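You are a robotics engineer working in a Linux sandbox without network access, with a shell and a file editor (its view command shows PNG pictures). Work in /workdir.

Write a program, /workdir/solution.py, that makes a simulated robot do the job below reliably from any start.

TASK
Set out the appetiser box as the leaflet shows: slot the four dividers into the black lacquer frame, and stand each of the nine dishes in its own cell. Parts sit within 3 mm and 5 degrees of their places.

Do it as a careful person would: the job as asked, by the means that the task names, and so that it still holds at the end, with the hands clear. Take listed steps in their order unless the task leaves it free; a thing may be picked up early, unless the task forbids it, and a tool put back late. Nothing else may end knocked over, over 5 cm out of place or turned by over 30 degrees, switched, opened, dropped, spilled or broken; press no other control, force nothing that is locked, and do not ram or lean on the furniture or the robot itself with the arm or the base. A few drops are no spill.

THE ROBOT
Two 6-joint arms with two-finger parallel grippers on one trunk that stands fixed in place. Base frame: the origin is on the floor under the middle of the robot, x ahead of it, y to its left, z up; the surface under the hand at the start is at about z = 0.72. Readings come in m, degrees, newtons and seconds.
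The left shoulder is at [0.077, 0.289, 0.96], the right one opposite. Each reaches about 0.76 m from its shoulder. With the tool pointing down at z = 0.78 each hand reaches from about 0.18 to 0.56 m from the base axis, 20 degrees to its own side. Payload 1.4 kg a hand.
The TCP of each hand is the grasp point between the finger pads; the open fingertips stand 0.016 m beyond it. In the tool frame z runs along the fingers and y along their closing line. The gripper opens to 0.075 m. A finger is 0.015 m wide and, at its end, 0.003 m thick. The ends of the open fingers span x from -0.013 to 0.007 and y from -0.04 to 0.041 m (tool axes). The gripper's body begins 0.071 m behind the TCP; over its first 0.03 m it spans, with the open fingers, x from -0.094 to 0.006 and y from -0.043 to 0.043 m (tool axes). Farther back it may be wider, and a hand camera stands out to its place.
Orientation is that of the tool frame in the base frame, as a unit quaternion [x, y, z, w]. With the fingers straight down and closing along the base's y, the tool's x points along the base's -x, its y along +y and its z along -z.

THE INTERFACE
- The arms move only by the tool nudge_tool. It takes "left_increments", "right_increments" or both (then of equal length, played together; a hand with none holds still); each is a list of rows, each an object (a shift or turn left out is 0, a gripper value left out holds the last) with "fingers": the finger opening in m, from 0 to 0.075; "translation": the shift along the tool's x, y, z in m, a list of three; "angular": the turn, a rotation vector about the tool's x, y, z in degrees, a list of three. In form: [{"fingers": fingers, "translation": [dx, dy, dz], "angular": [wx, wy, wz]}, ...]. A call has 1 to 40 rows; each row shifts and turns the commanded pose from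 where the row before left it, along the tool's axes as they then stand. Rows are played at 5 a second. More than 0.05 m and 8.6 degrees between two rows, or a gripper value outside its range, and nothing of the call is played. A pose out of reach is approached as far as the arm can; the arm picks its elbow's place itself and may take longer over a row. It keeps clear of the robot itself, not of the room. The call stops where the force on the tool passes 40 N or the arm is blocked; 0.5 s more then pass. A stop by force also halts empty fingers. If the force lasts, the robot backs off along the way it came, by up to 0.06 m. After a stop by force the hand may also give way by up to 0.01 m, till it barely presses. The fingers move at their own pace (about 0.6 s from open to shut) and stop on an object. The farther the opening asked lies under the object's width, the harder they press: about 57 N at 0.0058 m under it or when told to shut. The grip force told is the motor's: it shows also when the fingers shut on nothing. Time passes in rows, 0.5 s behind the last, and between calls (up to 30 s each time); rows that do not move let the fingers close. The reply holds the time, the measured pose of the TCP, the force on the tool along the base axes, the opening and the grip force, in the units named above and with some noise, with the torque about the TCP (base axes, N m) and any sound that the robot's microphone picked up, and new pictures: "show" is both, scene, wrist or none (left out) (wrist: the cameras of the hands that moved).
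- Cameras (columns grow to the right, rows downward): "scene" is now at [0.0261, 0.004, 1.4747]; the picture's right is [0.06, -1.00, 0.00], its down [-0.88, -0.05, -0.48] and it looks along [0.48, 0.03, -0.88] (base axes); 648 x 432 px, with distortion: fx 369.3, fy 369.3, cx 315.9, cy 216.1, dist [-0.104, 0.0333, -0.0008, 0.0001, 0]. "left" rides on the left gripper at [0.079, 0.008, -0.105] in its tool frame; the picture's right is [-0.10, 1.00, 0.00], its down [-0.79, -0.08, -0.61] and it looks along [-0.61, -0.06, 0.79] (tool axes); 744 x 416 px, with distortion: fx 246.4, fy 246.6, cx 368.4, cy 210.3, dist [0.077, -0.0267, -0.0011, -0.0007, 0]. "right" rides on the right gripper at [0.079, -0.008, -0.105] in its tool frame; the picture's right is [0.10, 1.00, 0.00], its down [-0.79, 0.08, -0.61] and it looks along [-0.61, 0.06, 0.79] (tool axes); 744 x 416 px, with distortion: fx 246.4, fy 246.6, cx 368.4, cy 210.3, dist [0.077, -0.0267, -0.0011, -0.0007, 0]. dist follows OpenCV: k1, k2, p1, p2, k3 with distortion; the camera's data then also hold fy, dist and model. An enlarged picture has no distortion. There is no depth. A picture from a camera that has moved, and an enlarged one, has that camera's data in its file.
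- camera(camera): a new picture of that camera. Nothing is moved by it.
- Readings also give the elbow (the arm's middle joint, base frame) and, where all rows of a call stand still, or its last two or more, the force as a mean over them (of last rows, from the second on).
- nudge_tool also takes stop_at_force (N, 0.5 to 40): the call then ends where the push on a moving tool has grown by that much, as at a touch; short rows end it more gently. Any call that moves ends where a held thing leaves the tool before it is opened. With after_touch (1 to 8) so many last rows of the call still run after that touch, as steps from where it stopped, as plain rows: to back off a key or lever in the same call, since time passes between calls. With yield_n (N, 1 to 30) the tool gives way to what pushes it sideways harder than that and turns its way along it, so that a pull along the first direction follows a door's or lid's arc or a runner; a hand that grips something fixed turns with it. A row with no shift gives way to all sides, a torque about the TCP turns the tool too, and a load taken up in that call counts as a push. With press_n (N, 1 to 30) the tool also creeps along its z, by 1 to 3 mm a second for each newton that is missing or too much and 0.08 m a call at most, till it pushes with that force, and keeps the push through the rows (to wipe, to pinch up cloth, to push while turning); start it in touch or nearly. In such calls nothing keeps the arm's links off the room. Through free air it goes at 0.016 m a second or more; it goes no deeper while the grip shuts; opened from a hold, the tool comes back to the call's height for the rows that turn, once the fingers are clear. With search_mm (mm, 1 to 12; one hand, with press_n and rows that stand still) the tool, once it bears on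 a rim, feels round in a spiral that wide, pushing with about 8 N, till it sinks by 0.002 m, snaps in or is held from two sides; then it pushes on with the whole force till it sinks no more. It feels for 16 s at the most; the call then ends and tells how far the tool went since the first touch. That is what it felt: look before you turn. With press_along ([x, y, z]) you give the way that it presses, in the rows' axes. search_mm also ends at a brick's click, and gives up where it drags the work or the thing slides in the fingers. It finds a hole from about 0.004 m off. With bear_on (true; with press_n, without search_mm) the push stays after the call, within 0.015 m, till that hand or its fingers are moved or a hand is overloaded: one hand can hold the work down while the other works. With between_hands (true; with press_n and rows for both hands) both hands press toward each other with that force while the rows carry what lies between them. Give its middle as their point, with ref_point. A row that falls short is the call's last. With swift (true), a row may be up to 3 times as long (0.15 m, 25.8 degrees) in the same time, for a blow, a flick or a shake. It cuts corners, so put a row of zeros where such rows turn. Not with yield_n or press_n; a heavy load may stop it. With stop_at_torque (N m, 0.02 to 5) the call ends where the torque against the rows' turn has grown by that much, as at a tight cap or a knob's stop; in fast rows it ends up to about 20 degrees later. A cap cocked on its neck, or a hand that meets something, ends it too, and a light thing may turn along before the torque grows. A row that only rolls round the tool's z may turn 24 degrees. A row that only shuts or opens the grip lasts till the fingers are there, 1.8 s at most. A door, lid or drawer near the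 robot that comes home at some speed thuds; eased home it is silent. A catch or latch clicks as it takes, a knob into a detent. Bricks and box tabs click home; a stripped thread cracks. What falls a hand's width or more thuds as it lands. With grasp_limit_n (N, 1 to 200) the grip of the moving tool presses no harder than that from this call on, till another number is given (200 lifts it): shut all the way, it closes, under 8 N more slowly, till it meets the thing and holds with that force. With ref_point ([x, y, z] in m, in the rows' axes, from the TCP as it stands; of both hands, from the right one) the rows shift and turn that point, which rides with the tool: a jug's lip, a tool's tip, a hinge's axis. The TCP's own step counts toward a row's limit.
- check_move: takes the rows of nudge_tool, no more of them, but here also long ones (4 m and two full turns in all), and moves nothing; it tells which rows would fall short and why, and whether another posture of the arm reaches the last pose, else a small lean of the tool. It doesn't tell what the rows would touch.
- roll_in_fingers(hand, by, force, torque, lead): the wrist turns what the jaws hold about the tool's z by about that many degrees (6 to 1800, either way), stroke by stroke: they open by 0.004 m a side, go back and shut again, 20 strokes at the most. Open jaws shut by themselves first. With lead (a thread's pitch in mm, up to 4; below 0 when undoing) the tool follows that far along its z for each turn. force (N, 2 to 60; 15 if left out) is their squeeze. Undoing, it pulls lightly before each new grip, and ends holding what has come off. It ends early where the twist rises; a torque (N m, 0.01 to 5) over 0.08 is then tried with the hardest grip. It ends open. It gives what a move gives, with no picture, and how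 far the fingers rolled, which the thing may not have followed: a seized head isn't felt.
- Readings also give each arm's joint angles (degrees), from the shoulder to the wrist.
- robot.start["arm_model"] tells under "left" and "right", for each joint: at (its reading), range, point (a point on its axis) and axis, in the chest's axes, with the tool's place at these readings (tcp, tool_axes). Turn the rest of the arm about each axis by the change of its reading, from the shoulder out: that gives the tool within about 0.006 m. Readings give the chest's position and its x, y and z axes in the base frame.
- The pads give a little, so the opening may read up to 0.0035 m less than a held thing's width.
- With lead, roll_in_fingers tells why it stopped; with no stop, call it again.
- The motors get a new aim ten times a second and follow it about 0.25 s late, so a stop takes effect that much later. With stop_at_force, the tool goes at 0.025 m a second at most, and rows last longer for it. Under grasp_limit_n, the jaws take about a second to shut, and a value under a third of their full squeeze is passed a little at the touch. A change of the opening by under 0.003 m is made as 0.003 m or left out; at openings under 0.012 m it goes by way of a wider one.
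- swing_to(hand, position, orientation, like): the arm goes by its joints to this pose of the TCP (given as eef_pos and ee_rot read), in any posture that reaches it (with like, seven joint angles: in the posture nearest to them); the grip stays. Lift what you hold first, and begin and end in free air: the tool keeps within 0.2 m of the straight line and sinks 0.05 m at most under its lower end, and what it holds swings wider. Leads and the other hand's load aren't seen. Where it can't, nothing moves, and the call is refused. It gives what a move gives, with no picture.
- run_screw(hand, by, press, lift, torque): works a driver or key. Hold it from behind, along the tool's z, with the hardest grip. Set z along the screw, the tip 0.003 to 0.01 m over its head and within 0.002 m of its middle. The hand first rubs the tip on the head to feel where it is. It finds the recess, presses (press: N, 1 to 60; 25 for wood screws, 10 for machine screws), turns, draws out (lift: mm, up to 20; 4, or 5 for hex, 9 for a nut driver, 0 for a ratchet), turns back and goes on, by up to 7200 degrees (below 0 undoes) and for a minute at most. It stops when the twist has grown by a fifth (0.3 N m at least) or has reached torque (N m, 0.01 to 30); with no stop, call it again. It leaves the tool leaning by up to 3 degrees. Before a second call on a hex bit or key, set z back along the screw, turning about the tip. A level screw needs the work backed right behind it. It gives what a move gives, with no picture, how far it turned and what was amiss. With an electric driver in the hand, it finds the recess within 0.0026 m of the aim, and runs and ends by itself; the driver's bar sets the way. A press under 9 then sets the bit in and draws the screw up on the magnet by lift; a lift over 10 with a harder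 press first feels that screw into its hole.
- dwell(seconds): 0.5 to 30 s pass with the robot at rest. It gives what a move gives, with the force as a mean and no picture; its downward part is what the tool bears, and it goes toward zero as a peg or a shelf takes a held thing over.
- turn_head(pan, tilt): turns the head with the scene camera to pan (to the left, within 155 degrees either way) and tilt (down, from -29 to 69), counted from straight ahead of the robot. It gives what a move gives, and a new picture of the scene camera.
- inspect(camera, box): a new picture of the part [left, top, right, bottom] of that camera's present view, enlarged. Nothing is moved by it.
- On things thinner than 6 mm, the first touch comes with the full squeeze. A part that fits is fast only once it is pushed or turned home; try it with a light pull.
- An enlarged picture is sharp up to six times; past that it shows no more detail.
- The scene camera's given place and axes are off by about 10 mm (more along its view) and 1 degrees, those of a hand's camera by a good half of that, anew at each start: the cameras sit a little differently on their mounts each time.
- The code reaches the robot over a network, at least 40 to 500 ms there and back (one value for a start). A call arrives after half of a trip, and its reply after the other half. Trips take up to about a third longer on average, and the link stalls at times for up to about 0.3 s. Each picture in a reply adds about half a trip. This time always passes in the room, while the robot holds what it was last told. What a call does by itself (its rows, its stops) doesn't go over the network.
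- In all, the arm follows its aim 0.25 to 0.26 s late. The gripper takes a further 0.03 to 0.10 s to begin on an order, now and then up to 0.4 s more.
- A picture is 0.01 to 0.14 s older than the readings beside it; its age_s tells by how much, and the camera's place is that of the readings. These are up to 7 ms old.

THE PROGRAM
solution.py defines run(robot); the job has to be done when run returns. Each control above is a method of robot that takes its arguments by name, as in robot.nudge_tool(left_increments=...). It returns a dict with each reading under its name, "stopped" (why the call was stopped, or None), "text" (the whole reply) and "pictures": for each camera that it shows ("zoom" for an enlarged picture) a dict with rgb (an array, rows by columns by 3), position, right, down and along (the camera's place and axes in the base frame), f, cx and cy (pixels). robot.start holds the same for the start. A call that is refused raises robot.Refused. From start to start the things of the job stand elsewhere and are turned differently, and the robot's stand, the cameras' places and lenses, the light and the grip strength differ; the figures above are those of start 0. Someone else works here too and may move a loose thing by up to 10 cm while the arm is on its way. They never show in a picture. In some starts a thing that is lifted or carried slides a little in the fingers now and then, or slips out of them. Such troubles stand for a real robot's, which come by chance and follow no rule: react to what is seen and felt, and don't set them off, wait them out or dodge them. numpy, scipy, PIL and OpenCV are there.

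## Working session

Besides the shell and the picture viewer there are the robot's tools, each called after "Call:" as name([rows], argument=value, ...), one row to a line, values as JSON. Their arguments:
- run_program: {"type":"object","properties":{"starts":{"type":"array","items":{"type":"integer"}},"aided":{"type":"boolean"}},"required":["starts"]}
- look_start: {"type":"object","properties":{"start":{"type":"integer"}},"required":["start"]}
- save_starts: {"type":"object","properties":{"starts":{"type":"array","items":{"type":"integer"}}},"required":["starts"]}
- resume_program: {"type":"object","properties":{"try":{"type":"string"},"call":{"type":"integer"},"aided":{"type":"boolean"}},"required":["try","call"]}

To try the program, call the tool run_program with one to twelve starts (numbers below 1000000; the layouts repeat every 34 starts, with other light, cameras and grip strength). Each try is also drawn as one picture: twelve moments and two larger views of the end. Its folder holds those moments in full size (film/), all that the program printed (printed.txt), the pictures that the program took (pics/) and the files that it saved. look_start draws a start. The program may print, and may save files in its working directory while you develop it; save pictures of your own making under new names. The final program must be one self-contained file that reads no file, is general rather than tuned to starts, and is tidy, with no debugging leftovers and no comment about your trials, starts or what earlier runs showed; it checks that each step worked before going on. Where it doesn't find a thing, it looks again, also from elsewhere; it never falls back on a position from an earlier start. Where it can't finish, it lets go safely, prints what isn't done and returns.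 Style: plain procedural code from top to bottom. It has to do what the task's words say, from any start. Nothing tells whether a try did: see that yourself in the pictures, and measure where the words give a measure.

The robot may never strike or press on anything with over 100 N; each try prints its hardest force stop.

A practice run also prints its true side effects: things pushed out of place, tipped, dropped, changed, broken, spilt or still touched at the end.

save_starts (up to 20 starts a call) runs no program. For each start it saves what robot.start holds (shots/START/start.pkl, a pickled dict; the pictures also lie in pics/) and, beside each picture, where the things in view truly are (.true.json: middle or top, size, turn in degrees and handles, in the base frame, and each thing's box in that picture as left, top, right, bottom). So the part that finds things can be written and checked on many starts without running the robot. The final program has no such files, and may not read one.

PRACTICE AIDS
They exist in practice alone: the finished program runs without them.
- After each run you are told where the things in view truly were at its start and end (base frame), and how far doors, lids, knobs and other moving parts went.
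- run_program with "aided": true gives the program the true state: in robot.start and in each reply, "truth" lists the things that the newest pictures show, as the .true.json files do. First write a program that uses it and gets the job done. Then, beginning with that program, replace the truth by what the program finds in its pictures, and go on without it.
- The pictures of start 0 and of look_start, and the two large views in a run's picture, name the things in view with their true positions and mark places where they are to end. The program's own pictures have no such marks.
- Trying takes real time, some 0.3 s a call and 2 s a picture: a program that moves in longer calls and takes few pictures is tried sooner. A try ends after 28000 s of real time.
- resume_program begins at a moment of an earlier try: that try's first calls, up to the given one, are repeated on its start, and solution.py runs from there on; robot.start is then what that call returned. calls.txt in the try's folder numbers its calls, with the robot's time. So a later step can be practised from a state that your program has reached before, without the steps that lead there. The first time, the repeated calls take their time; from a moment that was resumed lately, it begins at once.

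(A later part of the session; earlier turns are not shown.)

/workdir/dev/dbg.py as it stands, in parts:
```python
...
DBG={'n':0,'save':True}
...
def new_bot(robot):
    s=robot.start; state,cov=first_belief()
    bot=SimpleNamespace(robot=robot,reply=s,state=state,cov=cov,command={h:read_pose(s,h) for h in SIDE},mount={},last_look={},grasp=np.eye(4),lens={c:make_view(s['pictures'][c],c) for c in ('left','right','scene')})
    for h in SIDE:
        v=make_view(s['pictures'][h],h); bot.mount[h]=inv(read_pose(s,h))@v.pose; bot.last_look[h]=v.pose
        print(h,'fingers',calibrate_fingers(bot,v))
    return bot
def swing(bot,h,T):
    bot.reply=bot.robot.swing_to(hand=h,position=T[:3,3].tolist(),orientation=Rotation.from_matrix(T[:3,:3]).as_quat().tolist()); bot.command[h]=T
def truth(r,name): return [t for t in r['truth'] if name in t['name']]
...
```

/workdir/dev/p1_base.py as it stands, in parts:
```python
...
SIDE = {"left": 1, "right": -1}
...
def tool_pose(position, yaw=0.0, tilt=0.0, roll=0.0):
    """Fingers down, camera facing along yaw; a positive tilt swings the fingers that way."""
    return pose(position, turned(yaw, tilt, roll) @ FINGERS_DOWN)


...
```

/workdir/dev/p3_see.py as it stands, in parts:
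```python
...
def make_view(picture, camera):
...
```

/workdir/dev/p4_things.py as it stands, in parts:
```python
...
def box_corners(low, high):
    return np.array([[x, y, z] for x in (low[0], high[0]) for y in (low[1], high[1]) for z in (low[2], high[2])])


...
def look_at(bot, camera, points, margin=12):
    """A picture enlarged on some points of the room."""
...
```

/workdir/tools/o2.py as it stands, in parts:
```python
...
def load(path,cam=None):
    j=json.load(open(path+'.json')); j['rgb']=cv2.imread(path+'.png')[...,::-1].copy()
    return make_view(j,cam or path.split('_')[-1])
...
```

```bash
cd /workdir && cat dev/p4_things.py dev/p5_bars.py dev/p6_survey.py dev/dbg.py dev/e5.py
```

```text
# ---------------------------------------------------------------- the fingers and the frame in pictures

NOT_GOLD = (0.0, 0.4, 0.6)
FINGER_CORNERS = np.array([  # in the tool's axes, y counted outward from the pad
    [0.0056, 0.0, 0.0160], [0.0071, 0.0026, 0.0158], [0.0106, 0.0055, -0.0164], [0.0133, 0.0197, -0.0580],
    [0.0137, 0.0, -0.0664], [-0.0049, 0.0, 0.0174], [-0.0422, 0.0, -0.0383], [0.0137, 0.0260, -0.0664]])


def finger_corners(width, side):
    return (FINGER_CORNERS + [0, width / 2, 0]) * [1, side, 1]


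def finger_outline(width):
    edges = []
    for side in (-1, 1):
        corners = finger_corners(width, side)
        for a, b, count in ((0, 1, 3), (1, 2, 14), (2, 3, 16), (0, 4, 14), (5, 6, 24)):
            edges.append(edge(corners[a], corners[a] + 0.85 * (corners[b] - corners[a]), count))
    return np.vstack(edges)


def box_corners(low, high):
    return np.array([[x, y, z] for x in (low[0], high[0]) for y in (low[1], high[1]) for z in (low[2], high[2])])


def hide_gripper(bot, view):
    tool = inv(camera_on_tool(bot, bot.state, view.camera))
    margin = 3.5 * view.focal[0] / 246
    for side in (-1, 1):
        corners = finger_corners(opening(bot, view.camera), side)
        hide(view, apply(tool, corners[[0, 1, 2, 4, 5, 6]]), margin)
        hide(view, apply(tool, corners[[2, 3, 4, 6, 7]]), margin)
    hide(view, apply(tool, box_corners([-0.03, -0.075, -0.12], [0.015, 0.075, -0.062])), margin)


def look(bot, camera, box=None):
    """A new picture, enlarged if a box is given, with the hand's own fingers masked."""
    if box is None:
        view = make_view(bot.robot.camera(camera=camera)["pictures"][camera], camera)
    else:
        view = make_view(bot.robot.inspect(camera=camera, box=[int(v) for v in box])["pictures"]["zoom"], camera)
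    if camera in SIDE:
        hide_gripper(bot, view)
        travel = norm(untwist(inv(bot.last_look[camera]) @ view.pose) * [1, 1, 1, 0.2, 0.2, 0.2])
        loosen(bot, PLAY[camera], PLAY_SIZE, keep=0.2 + 0.8 * np.exp(-travel / 0.03))
        bot.last_look[camera] = view.pose
    return view


def look_at(bot, camera, points, margin=12):
    """A picture enlarged on some points of the room."""
    lens = bot.lens[camera]
    view = lens if camera == "scene" else SimpleNamespace(
        camera=camera, pose=read_pose(bot.reply, camera) @ bot.mount[camera])
    pixels = np.clip(project(lens, apply(inv(true_camera(bot, bot.state, view)), points)), 0, lens.size)
    low, high = pixels.min(0) - margin, pixels.max(0) + margin
    size = np.clip(((high - low) / lens.size).max(), 0.2, 1.0) * lens.size
    corner = np.clip((low + high - size) / 2, 0, lens.size - size)
    return look(bot, camera, np.r_[corner, corner + size])


def calibrate_fingers(bot, view):
    """Learns from the open fingers in the picture how the camera sits on the hand."""
    hand = view.camera

    def predict(state):
        return inv(camera_on_tool(bot, state, hand))

    bare = SimpleNamespace(**{**vars(view), "hidden": np.zeros_like(view.hidden)})
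    guess, H = slopes(predict, bot.state)
    fit = fit_edges([bare], guess, H @ bot.cov @ H.T + spread(0.001, 0.2),
                    lambda eye: finger_outline(opening(bot, hand)), coarse=(30, 10))
    if fit.share > 0.8:
        learn(bot, predict, fit)
    return fit.share > 0.8


def see(bot, views, place, outline, tint, least, slack=None, coarse=(45, 18)):
    """Fits a thing whose pose is place(state), and learns from it if enough of its edges are there.

    slack names a part of the state and how far it may have jumped since the last look.
    """
    def predict(state):
        return inv(true_camera(bot, state, views[0])) @ place(state)

    guess, H = slopes(predict, bot.state)
    expected = H @ bot.cov @ H.T + spread(0.0003, 0.1)
    jump = 0 if slack is None else H[:, slack[0]] @ np.diag(np.square(slack[1])) @ H[:, slack[0]].T
    fit = fit_edges(views, guess, 2 * expected + jump, outline, tint, coarse)
    miss = untwist(inv(guess) @ fit.pose)
    surprise = np.sqrt(miss @ inv(expected + inv(fit.weight + inv(spread(1.0, 90)))) @ miss)
    debug(outline.__name__, views, fit, outline, surprise)
    if fit.found < least[0] or fit.share < least[1]:
        return False
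    if slack is not None and surprise > 4.0:
        bot.cov[slack[0], slack[0]] += np.diag(np.square(slack[1]))
    learn(bot, predict, fit)
    return True


def frame_outline(eye):
    edges = []
    for quarter in range(4):
        turn = pose(rotation=turned(90 * quarter))
        outside = eye @ turn[:3, 0] > FRAME_HALF
        for half, height, count in ((FRAME_HALF, FRAME_TOP, 70),
                                    (FRAME_HALF, 0.0, 30) if outside else (FRAME_INNER, FRAME_TOP, 30)):
            edges.append(edge(apply(turn, [half, 0.003 - half, height]), apply(turn, [half, half - 0.003, height]), count))
    return np.vstack(edges)


def see_frame(bot, views, slack=(0.004, 0.004, 0.03)):
    return see(bot, views, lambda state: on_table(state[FRAME]), frame_outline, NOT_GOLD, (60, 0.45), (FRAME, slack))


# ---------------------------------------------------------------- the dividers

BAR_TINT = {"red": (-1.0, 0.7, 0.3), "pale": (-0.2, -0.4, -0.4)}
RACK_FOOT, RACK_SLOT = 0.004, 0.004
BAR_GRIP = tool_pose([0.052, 0.0, 0.027], tilt=6)
TOE_BOX = (230, 0, 478, 139)
BAR_SLIDE = (0.005, 0.0001, 0.004, 0.001, 0.07, 0.001)


def bar_outline(eye):
    """A divider's origin is the middle of the lower edge of the end under the camera, its toe."""
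    return box_outline([0, -BAR_THICK / 2, 0], [2 * BAR_HALF, BAR_THICK / 2, BAR_HEIGHT], eye, 0.002)


def racked_bar_outline(eye):
    return box_outline([0, -BAR_THICK / 2, RACK_SLOT], [2 * BAR_HALF, BAR_THICK / 2, BAR_HEIGHT], eye, 0.003)


def see_racked_bar(bot, hand, colour):
    views = [look(bot, hand), look(bot, hand, TOE_BOX)]
    calibrate_fingers(bot, views[0])
    return see(bot, views, lambda state: on_table(state[TARGET], RACK_FOOT), racked_bar_outline, BAR_TINT[colour], (60, 0.5))


def see_held_bar(bot, hand, views, colour):
    reading = views[0].pose @ inv(bot.mount[hand]) if views[0].camera == hand else read_pose(bot.reply, hand)
    return see(bot, views, lambda state: true_tool(state, hand, reading) @ in_hand(bot, state),
               bar_outline, BAR_TINT[colour], (30, 0.4), (HELD, BAR_SLIDE), coarse=(60, 20))


def take_bar(bot, hand, colour, middle):
    assume(bot, TARGET, [middle[0] - BAR_HALF, middle[1], 0.0], [0.005, 0.005, 0.02])
    for height in (0.03, 0.0):
        bar = on_table(bot.state[TARGET], RACK_FOOT)
        if height:
            move(bot, hand, shifted(bar @ BAR_GRIP, 0.07 * UP), fingers=0.04)
        move(bot, hand, shifted(bar @ BAR_GRIP, height * UP), step=0.01)
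        see_racked_bar(bot, hand, colour)
    bot.grasp = BAR_GRIP
    bar = on_table(bot.state[TARGET], RACK_FOOT)
    seen = inv(bar) @ tool_now(bot, hand)
    bot.grasp = inv(tool_pose([seen[0, 3], 0.0, seen[2, 3]], tilt=tool_angles(seen)[1]))
    assume(bot, HELD, 0.0, [0.001, 0.0003, 0.001, 0.005, 0.007, 0.004])
    grip(bot, hand, 0.0)
    carry(bot, hand, shifted(bar, 0.012 * UP), shifted(bar, 0.06 * UP), step=0.01)


def seat_pose(bot, slot):
    turn, offset = slot
    return on_table(bot.state[FRAME]) @ pose(rotation=turned(turn)) @ pose([-BAR_HALF, offset, FRAME_FLOOR])


def bar_place(bot, hand, slot):
    """Where the toe is from its seat, and the divider's yaw, tilt and roll."""
    T = inv(seat_pose(bot, slot)) @ held_now(bot, hand)
    return np.r_[T[:3, 3], tool_angles(T @ pose(rotation=FINGERS_DOWN))]


def steer_bar(bot, hand, slot, *places, step=0.01):
    return carry(bot, hand, *[seat_pose(bot, slot) @ pose(p[:3], turned(*p[3:])) for p in places], step=step)


def watch_frame(bot, hand):
    """Puts the idle hand where its camera sees the frame from the side."""
    yaw = -65 * SIDE[hand]
    centre = on_table(bot.state[FRAME], 0.225)[:3, 3]
    move(bot, hand, tool_pose(centre - 0.235 * turned(yaw)[:, 0], yaw, 33), fingers=0.075)


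def measure_bar(bot, hand, slot, colour, toe_in_view=False):
    wide, close = look(bot, hand), look(bot, hand, TOE_BOX)
    see_frame(bot, [wide, close])
    side = look_at(bot, OTHER[hand], apply(on_table(bot.state[FRAME]), box_corners([-0.12, -0.12, 0], [0.12, 0.12, 0.05])))
    see_frame(bot, [side])
    bot.cov[HELD, HELD] += np.diag(np.square(BAR_SLIDE)) / 100
    see_held_bar(bot, hand, [side], colour)
    if toe_in_view:
        see_held_bar(bot, hand, [close, wide], colour)
    return bar_place(bot, hand, slot)


def wiggle(place, entry, size, cycles=1.5, rows=30):
    """Places that swing to and fro in one entry, ever wider and then narrower again."""
    phase = np.linspace(0, 1, rows)
    swing = size * np.sin(2 * np.pi * cycles * phase)
    return [place + s * np.eye(6)[entry] for s in swing]


def insert_bar(bot, hand, slot, colour):
    wall = FRAME_TOP - FRAME_FLOOR
    hover = np.array([0.0018, 0, wall + 0.005, 0, 4, 0])
    steer_bar(bot, hand, slot, hover + [0, 0, 0.03, 0, 0, 0], hover + [0, 0, 0.008, 0, 0, 0], step=0.03)
    measure_bar(bot, hand, slot, colour, True)
    trim = np.zeros(6)
    for _ in range(3):
        steer_bar(bot, hand, slot, hover + trim)
        error = hover - measure_bar(bot, hand, slot, colour, True)
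        print('hover', mm(-error), 'held', mm(np.r_[bot.state[HELD][:3],np.degrees(bot.state[HELD][3:])]))
        if abs(error[0]) < 0.0011 and abs(error[1]) < 0.0012:
            break
        trim[:2] += 0.6 * error[:2]
    down = hover + trim - [0, 0, 0.013, 0, 0, 0]
    steer_bar(bot, hand, slot, down, step=0.003)
    place = measure_bar(bot, hand, slot, colour); print('down', mm(place), bot.reply[hand+'_ft_force'])
    for attempt in range(3):
        if place[2] < wall - 0.004:
            break
        steer_bar(bot, hand, slot, *wiggle(down, 1, 0.003 + 0.001 * attempt))
        place = measure_bar(bot, hand, slot, colour); print('wiggled', mm(place), bot.reply[hand+'_ft_force'])
    level = np.array([-0.003, 0, wall - 0.008, 0, 0.3, 0])
    steer_bar(bot, hand, slot, level + [0, 0, 0, 0, 3, 0], level + [0, 0, 0, 0, 1.5, 0], level, step=0.002)
    place = measure_bar(bot, hand, slot, colour); print('level', mm(place), bot.reply[hand+'_ft_force'], bot.reply[hand+'_ft_torque'])
    for attempt in range(3):
        if place[2] + 2 * BAR_HALF * np.sin(np.radians(place[4])) < wall - 0.004:
            break
        steer_bar(bot, hand, slot, *wiggle(level, 3, 1.2 + 0.5 * attempt))
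        place = measure_bar(bot, hand, slot, colour); print('wiggled', mm(place), bot.reply[hand+'_ft_force'], bot.reply[hand+'_ft_torque'])
    steer_bar(bot, hand, slot, np.array([0, 0, -0.003, 0, -0.3, 0]), step=0.003)
    place = measure_bar(bot, hand, slot, colour); print('home', mm(place), bot.reply[hand+'_ft_force'], bot.reply[hand+'_ft_torque'])
    grip(bot, hand, 0.025)
    move(bot, hand, shifted(tool_now(bot, hand), 0.06 * UP))


# ---------------------------------------------------------------- finding things on the table

CELL = 0.002
GRID = np.stack(np.meshgrid(np.arange(0.10, 0.90, CELL), np.arange(-0.68, 0.68, CELL), indexing="ij"), -1)


def top_view(bot, view, height):
    """The picture laid onto a level plane over the table, in log colours less the table's own."""
    points = apply(inv(true_camera(bot, bot.state, view)), np.dstack([GRID, np.full(GRID.shape[:2], TABLE + height)]))
    pixels = project(view, points)
    valid = is_clear(view, pixels) & (norm(points[..., :2], axis=2) < 1.75 * points[..., 2])
    colours = sample(np.log(view.rgb.astype(np.float32) + 10), pixels)
    middle = valid & (np.abs(GRID - [0.55, 0]) < [0.24, 0.56]).all(2)
    bright = colours[middle] if middle.any() else colours[0]
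    bright = bright[bright.sum(1) >= np.percentile(bright.sum(1), 35)]
    return (colours - np.median(bright, 0)) * valid[..., None], valid


def ring_mean(image, inner, outer):
    reach = int(outer / CELL) + 1
    radius = CELL * np.hypot(*np.mgrid[-reach:reach + 1, -reach:reach + 1])
    ring = np.float32((radius >= inner) & (radius <= outer))
    return cv2.filter2D(np.float32(image), -1, ring / ring.sum())


def roundness(colours):
    """For each place, how well the colour edges around it follow a dish's rim: 1 at best, 0 by chance."""
    gx, gy = (cv2.Sobel(colours, -1, *order, scale=1 / 8) for order in ((0, 1), (1, 0)))
    energy = (gx * gx + gy * gy).sum(2) + 0.06**2
    x, y = CELL * np.mgrid[-15:16, -15:16]
    ring = np.exp(-0.5 * ((np.hypot(x, y) - 0.0235) / 0.0025) ** 2 + 2j * np.arctan2(y, x))
    ring /= np.abs(ring).sum()
    return (cv2.filter2D((gx * gx - gy * gy).sum(2) / energy, -1, ring.real)
            + cv2.filter2D(2 * (gx * gy).sum(2) / energy, -1, ring.imag))
import pickle
np.set_printoptions(precision=4,suppress=True,linewidth=170)
DBG={'n':0,'save':True}
def debug(tag,views,fit,outline,surprise=0):
    DBG['n']+=1
    if DBG.get('say',1): print(f"   [{DBG['n']}] {tag} found={fit.found} share={fit.share:.2f} surprise={surprise:.1f}")
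    if not DBG['save']: return
    for i,v in enumerate(views):
        im=(255*(v.rgb/255.)**0.7).astype(np.uint8)[...,::-1].copy()
        E=outline(inv(fit.pose)[:3,3]); X=apply(fit.pose,E[:,:3]); uv=project(v,X[X[:,2]>0.02]); ok=is_clear(v,uv)
        for u,o in zip(uv,ok):
            if (np.abs(u)<2000).all(): cv2.circle(im,tuple(np.round(u*16).astype(int).tolist()),12,(0,255,0) if o else (255,0,255),-1,cv2.LINE_AA,4)
        cv2.imwrite(f"d{DBG['n']:03d}_{tag}{i}.jpg",im)
def new_bot(robot):
    s=robot.start; state,cov=first_belief()
    bot=SimpleNamespace(robot=robot,reply=s,state=state,cov=cov,command={h:read_pose(s,h) for h in SIDE},mount={},last_look={},grasp=np.eye(4),lens={c:make_view(s['pictures'][c],c) for c in ('left','right','scene')})
    for h in SIDE:
        v=make_view(s['pictures'][h],h); bot.mount[h]=inv(read_pose(s,h))@v.pose; bot.last_look[h]=v.pose
        print(h,'fingers',calibrate_fingers(bot,v))
    return bot
def swing(bot,h,T):
    bot.reply=bot.robot.swing_to(hand=h,position=T[:3,3].tolist(),orientation=Rotation.from_matrix(T[:3,:3]).as_quat().tolist()); bot.command[h]=T
def truth(r,name): return [t for t in r['truth'] if name in t['name']]
def status(bot,h,tag=''):
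    r=bot.reply; T=read_pose(r,h); C=bot.command[h]
    print(f"{tag} t={r['time_s']} p={tool_now(bot,h)[:3,3]} ang={tool_angles(tool_now(bot,h)).round(1)} lag={((T[:3,3]-C[:3,3])*1000).round(1)} {(tool_angles(T)-tool_angles(C)).round(1)} F={r[h+'_ft_force']} w={r[h+'_width']} g={r[h+'_finger_force']} {r['stopped'] or ''}")
def mm(p): return np.r_[np.array(p[:3])*1000,p[3:]].round(2)
def aided_setup(robot):
    bot=new_bot(robot)
    for h,s in SIDE.items(): swing(bot,h,tool_pose([0.25,s*0.45,1.0]))
    r=robot.turn_head(pan=0,tilt=58)
    F=truth(r,'frame')[0]; c=np.array(F['centre']); yaw=wrapped(F['yaw'],90)
    assume(bot,FRAME,[c[0],c[1],np.radians(yaw)],[0.001,0.001,0.01])
    h='left'
    for y,t,ro in ((-45,0,0),(-90,8,8),(0,8,-8)):
        move(bot,h,tool_pose(c+[0,0,0.10]-turned(yaw+y)@[0.06,0,0],yaw+y,t,ro))
        v=look(bot,h); calibrate_fingers(bot,v); see_frame(bot,[v])
    return bot,r
def run(robot):
    DBG['save']=True; DBG['say']=1
    bot,r=aided_setup(robot); h='left'
    watch_frame(bot,'right'); status(bot,'right'); print('leeway',leeway('right',bot.command['right']))
    v=look(bot,'right'); calibrate_fingers(bot,v); see_frame(bot,[v])
    for colour,i,slot in (('red',1,(-90,GROOVE)),('red',0,(-90,-GROOVE)),('pale',1,(0,-GROOVE)),('pale',0,(0,GROOVE))):
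        print('==',colour)
        take_bar(bot,h,colour,truth(r,colour)[i]['centre'])
        insert_bar(bot,h,slot,colour)
    move(bot,h,tool_pose([0.25,0.45,1.0]))
    h='right'; DBG['save']=False
    for name in ('black bean','tofu','roe'):
        c=np.array(truth(r,name)[0]['centre']); yaw=heading(c-[0.06,-0.3,0]); far=norm((c-[0.06,-0.3,0])[:2]); tilt=max(0,(far-0.45)*220)
        P=np.array([c[0],c[1],0.72]); box=P+box_corners([-.03,-.03,0],[.03,.03,.05])
        for T in (tool_pose(P+[0,0,0.09]-0.06*turned(yaw)[:,0],yaw,45),tool_pose(P+[0,0,0.12]+0.03*turned(yaw)[:,0],yaw,tilt+10),tool_pose(P+[0,0,0.045],yaw,tilt)):
            move(bot,h,T); look(bot,h); look_at(bot,h,box)
        grip(bot,h,0,grasp_limit_n=15); status(bot,h,name); look(bot,h); grip(bot,h,0.075); move(bot,h,shifted(T,0.1*UP))
```

```bash
cd /workdir && cat tools/mk.sh tools/mont.py tools/o2.py tools/sv.py tools/lay.py && python3 tools/lay.py && nproc && ls runs
```

```text
#!/bin/bash
cd /workdir; cat dev/p[0-9]_*.py dev/dbg.py dev/$1.py > solution.py
import sys,cv2,numpy as np
# usage: mont.py cols scale gamma files...
cols=int(sys.argv[1]); sc=float(sys.argv[2]); g=float(sys.argv[3])
import os
if os.path.exists("/workdir/tmp/a.png"): os.remove("/workdir/tmp/a.png")
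ims=[cv2.imread(f) for f in sys.argv[4:] if os.path.exists(f) or print("missing",f)]
ims=[cv2.resize(i,None,fx=sc,fy=sc,interpolation=cv2.INTER_AREA if sc<1 else cv2.INTER_CUBIC) for i in ims]
H=max(i.shape[0] for i in ims); W=max(i.shape[1] for i in ims)
rows=(len(ims)+cols-1)//cols
out=np.zeros((rows*H,cols*W,3),np.uint8)
for k,i in enumerate(ims):
    out[k//cols*H:k//cols*H+i.shape[0],k%cols*W:k%cols*W+i.shape[1]]=(255*(i/255.)**g).astype(np.uint8)
cv2.imwrite('/workdir/tmp/a.png',out)
import json,glob,sys
for f in sorted(glob.glob('/workdir/dev/p[0-9]_*.py'))+['/workdir/dev/dbg.py']: exec(open(f).read())
DBG['save']=False
def load(path,cam=None):
    j=json.load(open(path+'.json')); j['rgb']=cv2.imread(path+'.png')[...,::-1].copy()
    return make_view(j,cam or path.split('_')[-1])
def overlay(v,T,E,name='/workdir/tmp/a.png',sc=1):
    im=(255*(v.rgb/255.)**0.7).astype(np.uint8)[...,::-1].copy(); im=cv2.resize(im,None,fx=sc,fy=sc,interpolation=cv2.INTER_CUBIC)
    X=apply(T,E[:,:3]); uv=project(v,X[X[:,2]>0.02]); ok=is_clear(v,uv)
    for u,o in zip((uv+0.5)*sc-0.5,ok):
        if (np.abs(u)<3000).all(): cv2.circle(im,tuple(np.round(u*16).astype(int).tolist()),12,(0,255,0) if o else (255,0,255),-1,cv2.LINE_AA,4)
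    if name: cv2.imwrite(name,im)
    return im
exec(open('/workdir/tools/o2.py').read())
sys.path.insert(0,'/workdir/tools'); from lay import layout
NAMES=['edamame','tofu','pumpkin','black bean','radish','roe','omelette','cucumber','plum']
def shot(n):
    import pickle
    s=pickle.load(open(f'/workdir/shots/{n}/start.pkl','rb'))
    DBG['say']=0
    import io,contextlib
    with contextlib.redirect_stdout(io.StringIO()): bot=new_bot(SimpleNamespace(start=s))
    vs={c:make_view(s['pictures'][c],c) for c in ('scene','left','right')}
    for c in SIDE: hide_gripper(bot,vs[c])
    return bot,vs,layout(n)
import json,glob,numpy as np
def layout(n):
    things={}
    for f in sorted(glob.glob(f'/workdir/shots/{n}/pics/*.true.json')):
        j=json.load(open(f)); j=j['things'] if isinstance(j,dict) and 'things' in j else j
        for t in j:
            c=t.get('centre') or t.get('top')
            things[(t['name'],round(c[1],2) if 'divider' in t['name'] else 0)]=t
    return list(things.values())
if __name__=='__main__':
    for n in range(34):
        L=layout(n); F=[t for t in L if 'frame' in t['name']]; D=[t['centre'] for t in L if 'divider' in t['name']]; S=np.array([t['centre'] for t in L if 'dish' in t['name']])
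        print(n,'frame',np.round(F[0]['centre'][:2],2) if F else None,round((F[0]['yaw']+45)%90-45) if F else None,'rack',D[0][0] if D else None,min(d[1] for d in D) if D else None,len(D),'dishes',len(S),S[:,:2].min(0).round(2),S[:,:2].max(0).round(2))
0 frame [0.57 0.12] 29 rack 0.44 0.292 4 dishes 9 [ 0.26 -0.36] [0.7 0.1]
1 frame [0.52 0.09] 2 rack 0.44 0.242 4 dishes 9 [ 0.26 -0.46] [0.66 0.12]
2 frame [ 0.45 -0.03] 4 rack 0.39 0.142 4 dishes 9 [ 0.23 -0.5 ] [ 0.61 -0.15]
3 frame [0.36 0.02] -15 rack 0.39 0.192 4 dishes 9 [ 0.28 -0.48] [ 0.68 -0.08]
4 frame [ 0.55 -0.08] 2 rack 0.44 0.142 4 dishes 9 [ 0.26 -0.54] [0.63 0.03]
5 frame [0.62 0.12] -8 rack 0.49 0.292 4 dishes 9 [ 0.34 -0.36] [0.63 0.13]
6 frame [ 0.57 -0.  ] 9 rack 0.44 0.192 4 dishes 9 [ 0.26 -0.46] [ 0.7  -0.02]
7 frame [0.57 0.  ] -5 rack 0.44 0.192 4 dishes 9 [ 0.28 -0.46] [0.66 0.01]
8 frame [0.62 0.02] -7 rack 0.54 0.192 4 dishes 9 [ 0.36 -0.43] [ 0.78 -0.05]
9 frame [ 0.44 -0.04] -15 rack 0.49 0.142 4 dishes 9 [ 0.31 -0.49] [ 0.66 -0.16]
10 frame [0.49 0.02] -8 rack 0.39 0.192 4 dishes 9 [ 0.22 -0.4 ] [0.54 0.06]
11 frame [0.52 0.15] -2 rack 0.44 0.292 4 dishes 9 [ 0.28 -0.35] [0.64 0.04]
12 frame [ 0.54 -0.02] 36 rack 0.44 0.192 4 dishes 9 [ 0.26 -0.44] [ 0.62 -0.02]
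13 frame [0.56 0.12] -7 rack 0.54 0.292 4 dishes 9 [ 0.38 -0.4 ] [ 0.73 -0.07]
14 frame [0.47 0.08] -2 rack 0.39 0.242 4 dishes 9 [ 0.23 -0.4 ] [ 0.66 -0.04]
15 frame [0.52 0.12] -9 rack 0.44 0.292 4 dishes 9 [ 0.29 -0.34] [0.67 0.12]
16 frame [0.55 0.12] -15 rack 0.49 0.292 4 dishes 9 [ 0.32 -0.34] [0.68 0.08]
17 frame [0.48 0.05] 2 rack 0.39 0.242 4 dishes 9 [ 0.24 -0.32] [0.62 0.1 ]
18 frame [ 0.55 -0.02] -4 rack 0.44 0.142 4 dishes 9 [ 0.26 -0.48] [0.6  0.04]
19 frame [0.5  0.12] -21 rack 0.54 0.292 4 dishes 9 [ 0.38 -0.4 ] [ 0.73 -0.04]
20 frame [0.55 0.05] 27 rack 0.44 0.242 4 dishes 9 [ 0.26 -0.41] [0.62 0.1 ]
21 frame [ 0.52 -0.03] 3 rack 0.44 0.142 4 dishes 9 [ 0.29 -0.49] [ 0.74 -0.05]
22 frame [ 0.47 -0.03] 4 rack 0.44 0.142 4 dishes 9 [ 0.28 -0.54] [ 0.66 -0.17]
23 frame [ 0.53 -0.09] 2 rack 0.44 0.192 4 dishes 9 [ 0.25 -0.47] [ 0.6  -0.08]
24 frame [ 0.67 -0.02] 0 rack 0.54 0.192 4 dishes 9 [ 0.4  -0.44] [0.73 0.02]
25 frame [0.62 0.12] 2 rack 0.49 0.342 4 dishes 9 [ 0.31 -0.32] [0.74 0.25]
26 frame [0.56 0.09] -3 rack 0.44 0.292 4 dishes 9 [ 0.26 -0.35] [ 0.6  -0.09]
27 frame [0.64 0.04] -6 rack 0.54 0.242 4 dishes 9 [ 0.4  -0.43] [0.72 0.15]
28 frame [0.54 0.02] 13 rack 0.44 0.192 4 dishes 9 [ 0.26 -0.41] [ 0.62 -0.06]
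29 frame [0.54 0.1 ] -16 rack 0.44 0.292 4 dishes 9 [ 0.27 -0.33] [0.62 0.12]
30 frame [ 0.6  -0.03] 28 rack 0.49 0.192 4 dishes 9 [ 0.32 -0.46] [0.71 0.11]
31 frame [0.43 0.11] 6 rack 0.39 0.292 4 dishes 9 [ 0.23 -0.36] [ 0.56 -0.04]
32 frame [0.58 0.07] -2 rack 0.49 0.242 4 dishes 9 [ 0.33 -0.41] [0.66 0.16]
33 frame [0.53 0.07] 3 rack 0.44 0.242 4 dishes 9 [ 0.27 -0.37] [0.62 0.18]
2
002_start1
004_start0
005_start0
006_start2
007_start4
008_start4
009_start2
009_start22
009_start3
009_start9
010_start2
011_start2
012_start3
012_start31
013_start3
013_start31
014_start3
014_start31
015_start65
016_start2
```

View /workdir/start0/pics/000_scene.png

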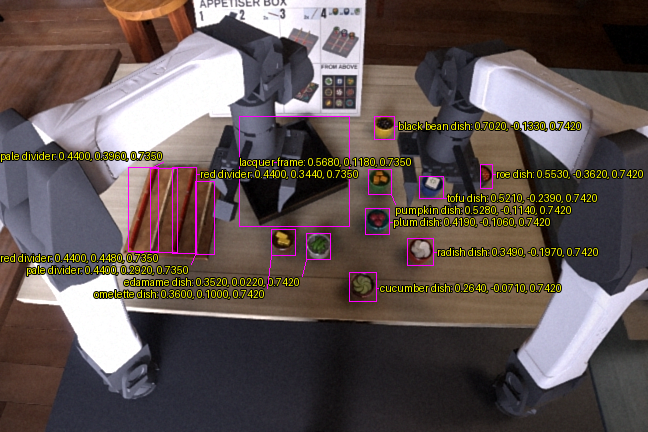

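```bash
cd /workdir && python3 - <<'E'
import json,glob
for f in sorted(glob.glob('shots/5/pics/*.true.json')):
    j=json.load(open(f)); j=j['things'] if isinstance(j,dict) and 'things' in j else j
    print(f,[t['name'] for t in j]); print(j[0])
E
python3 tools/mont.py 6 0.5 0.8 $(for i in $(seq 0 23); do echo shots/$i/pics/000_scene.png; done) ; ls shots/5/pics; cat runs/016_start2/printed.txt | head; ls runs/016_start2/pics
```

```text
shots/5/pics/000_left.true.json ['lacquer frame', 'red divider', 'pale divider', 'red divider', 'pale divider', 'edamame dish', 'tofu dish', 'pumpkin dish', 'black bean dish', 'radish dish', 'roe dish', 'omelette dish', 'cucumber dish', 'plum dish']
{'name': 'lacquer frame', 'centre': [0.624, 0.116, 0.735], 'size': [0.234, 0.234, 0.03], 'yaw': -8.0, 'tilt': 0, 'foot_top_z': [0.72, 0.75], 'box': [311, 200, 427, 286]}
shots/5/pics/000_right.true.json ['lacquer frame', 'red divider', 'pale divider', 'red divider', 'pale divider', 'edamame dish', 'tofu dish', 'pumpkin dish', 'black bean dish', 'radish dish', 'roe dish', 'omelette dish', 'cucumber dish', 'plum dish']
{'name': 'lacquer frame', 'centre': [0.624, 0.116, 0.735], 'size': [0.234, 0.234, 0.03], 'yaw': -8.0, 'tilt': 0, 'foot_top_z': [0.72, 0.75], 'box': [395, 229, 574, 321]}
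shots/5/pics/000_scene.true.json ['lacquer frame', 'red divider', 'pale divider', 'red divider', 'pale divider', 'edamame dish', 'tofu dish', 'pumpkin dish', 'black bean dish', 'radish dish', 'roe dish', 'omelette dish', 'cucumber dish', 'plum dish']
{'name': 'lacquer frame', 'centre': [0.624, 0.116, 0.735], 'size': [0.234, 0.234, 0.03], 'yaw': -8.0, 'tilt': 0, 'foot_top_z': [0.72, 0.75], 'box': [263, 147, 337, 220]}
000_left.json
000_left.png
000_left.true.json
000_right.json
000_right.png
000_right.true.json
000_scene.json
000_scene.png
000_scene.true.json
left fingers True
right fingers True
0 touch (np.float64(0.0147), 6.8) 0.0142 [ 9.9 -0.3  0.4] 11.3
50 touch (np.float64(0.0116), 4.4) 0.0107 [ 9.5 50.3  0.8] 8.7
60 touch (np.float64(0.0244), 1.6) 0.0227 [ 9.2 59.6  0.6] 10.1
70 touch (np.float64(0.0505), 1.2) 0.0492 [ 9.5 69.8  0.3] 12.0
80 touch (np.float64(0.074), 1.4) 0.0733 [ 9.  79.4  0.8] 11.1
 t=112.6 p=[ 0.3607 -0.1706  0.969 ] ang=[84.1 61.7  0.5] lag=[ 0.7 -0.6 -1. ] [-0.9 -0.3  0.5] F=[-2.9, 0.0, -1.0] w=0.075 g=0.1 
 t=112.6 p=[0.4203 0.1197 0.9015] ang=[-0.4  0.3  0.2] lag=[ 0.3 -0.3  1.5] [-0.4  0.3  0.2] F=[-4.2, 1.1, -1.0] w=0.075 g=0.0 
 t=116.0 p=[0.3596 0.0794 0.9015] ang=[79.9  0.2  0.4] lag=[-0.4 -0.6  1.5] [-0.1  0.2  0.4] F=[3.2, -1.2, -0.1] w=0.075 g=0.0 
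000_left.json
000_left.png
000_right.json
000_right.png
000_scene.json
000_scene.png
003_scene.json
003_scene.png
005_left.json
005_left.png
008_left.json
008_left.png
010_left.json
010_left.png
125_right.json
125_right.png
127_right.json
127_right.png
```

```bash
cd /workdir && cat > dev/e7.py <<'E'
def run(robot):
    DBG['save']=False; DBG['say']=0
    bot=new_bot(robot)
    for h,s in SIDE.items(): swing(bot,h,tool_pose([0.22,s*0.47,1.02]))
    r=robot.turn_head(pan=0,tilt=58)
    out={'start':robot.start,'full':r}
    bot.lens['scene']=make_view(r['pictures']['scene'],'scene')
    c=np.array(truth(r,'frame')[0]['centre'])
    out['zooms']=[robot.inspect(camera='scene',box=b) for b in ([40,90,340,290],[180,90,480,290],[320,90,620,290])]
    pickle.dump(out,open('survey.pkl','wb'))
    r=robot.turn_head(pan=0,tilt=45); bot.lens['scene']=make_view(r['pictures']['scene'],'scene')
    v=look_at(bot,'scene',box_corners([c[0]+0.27,c[1]-0.16,0.72],[c[0]+0.36,c[1]+0.16,0.95]),5)
    cv2.imwrite('leaflet.png',v.rgb[...,::-1])
E
tools/mk.sh e7
```

```text
(no output)
```

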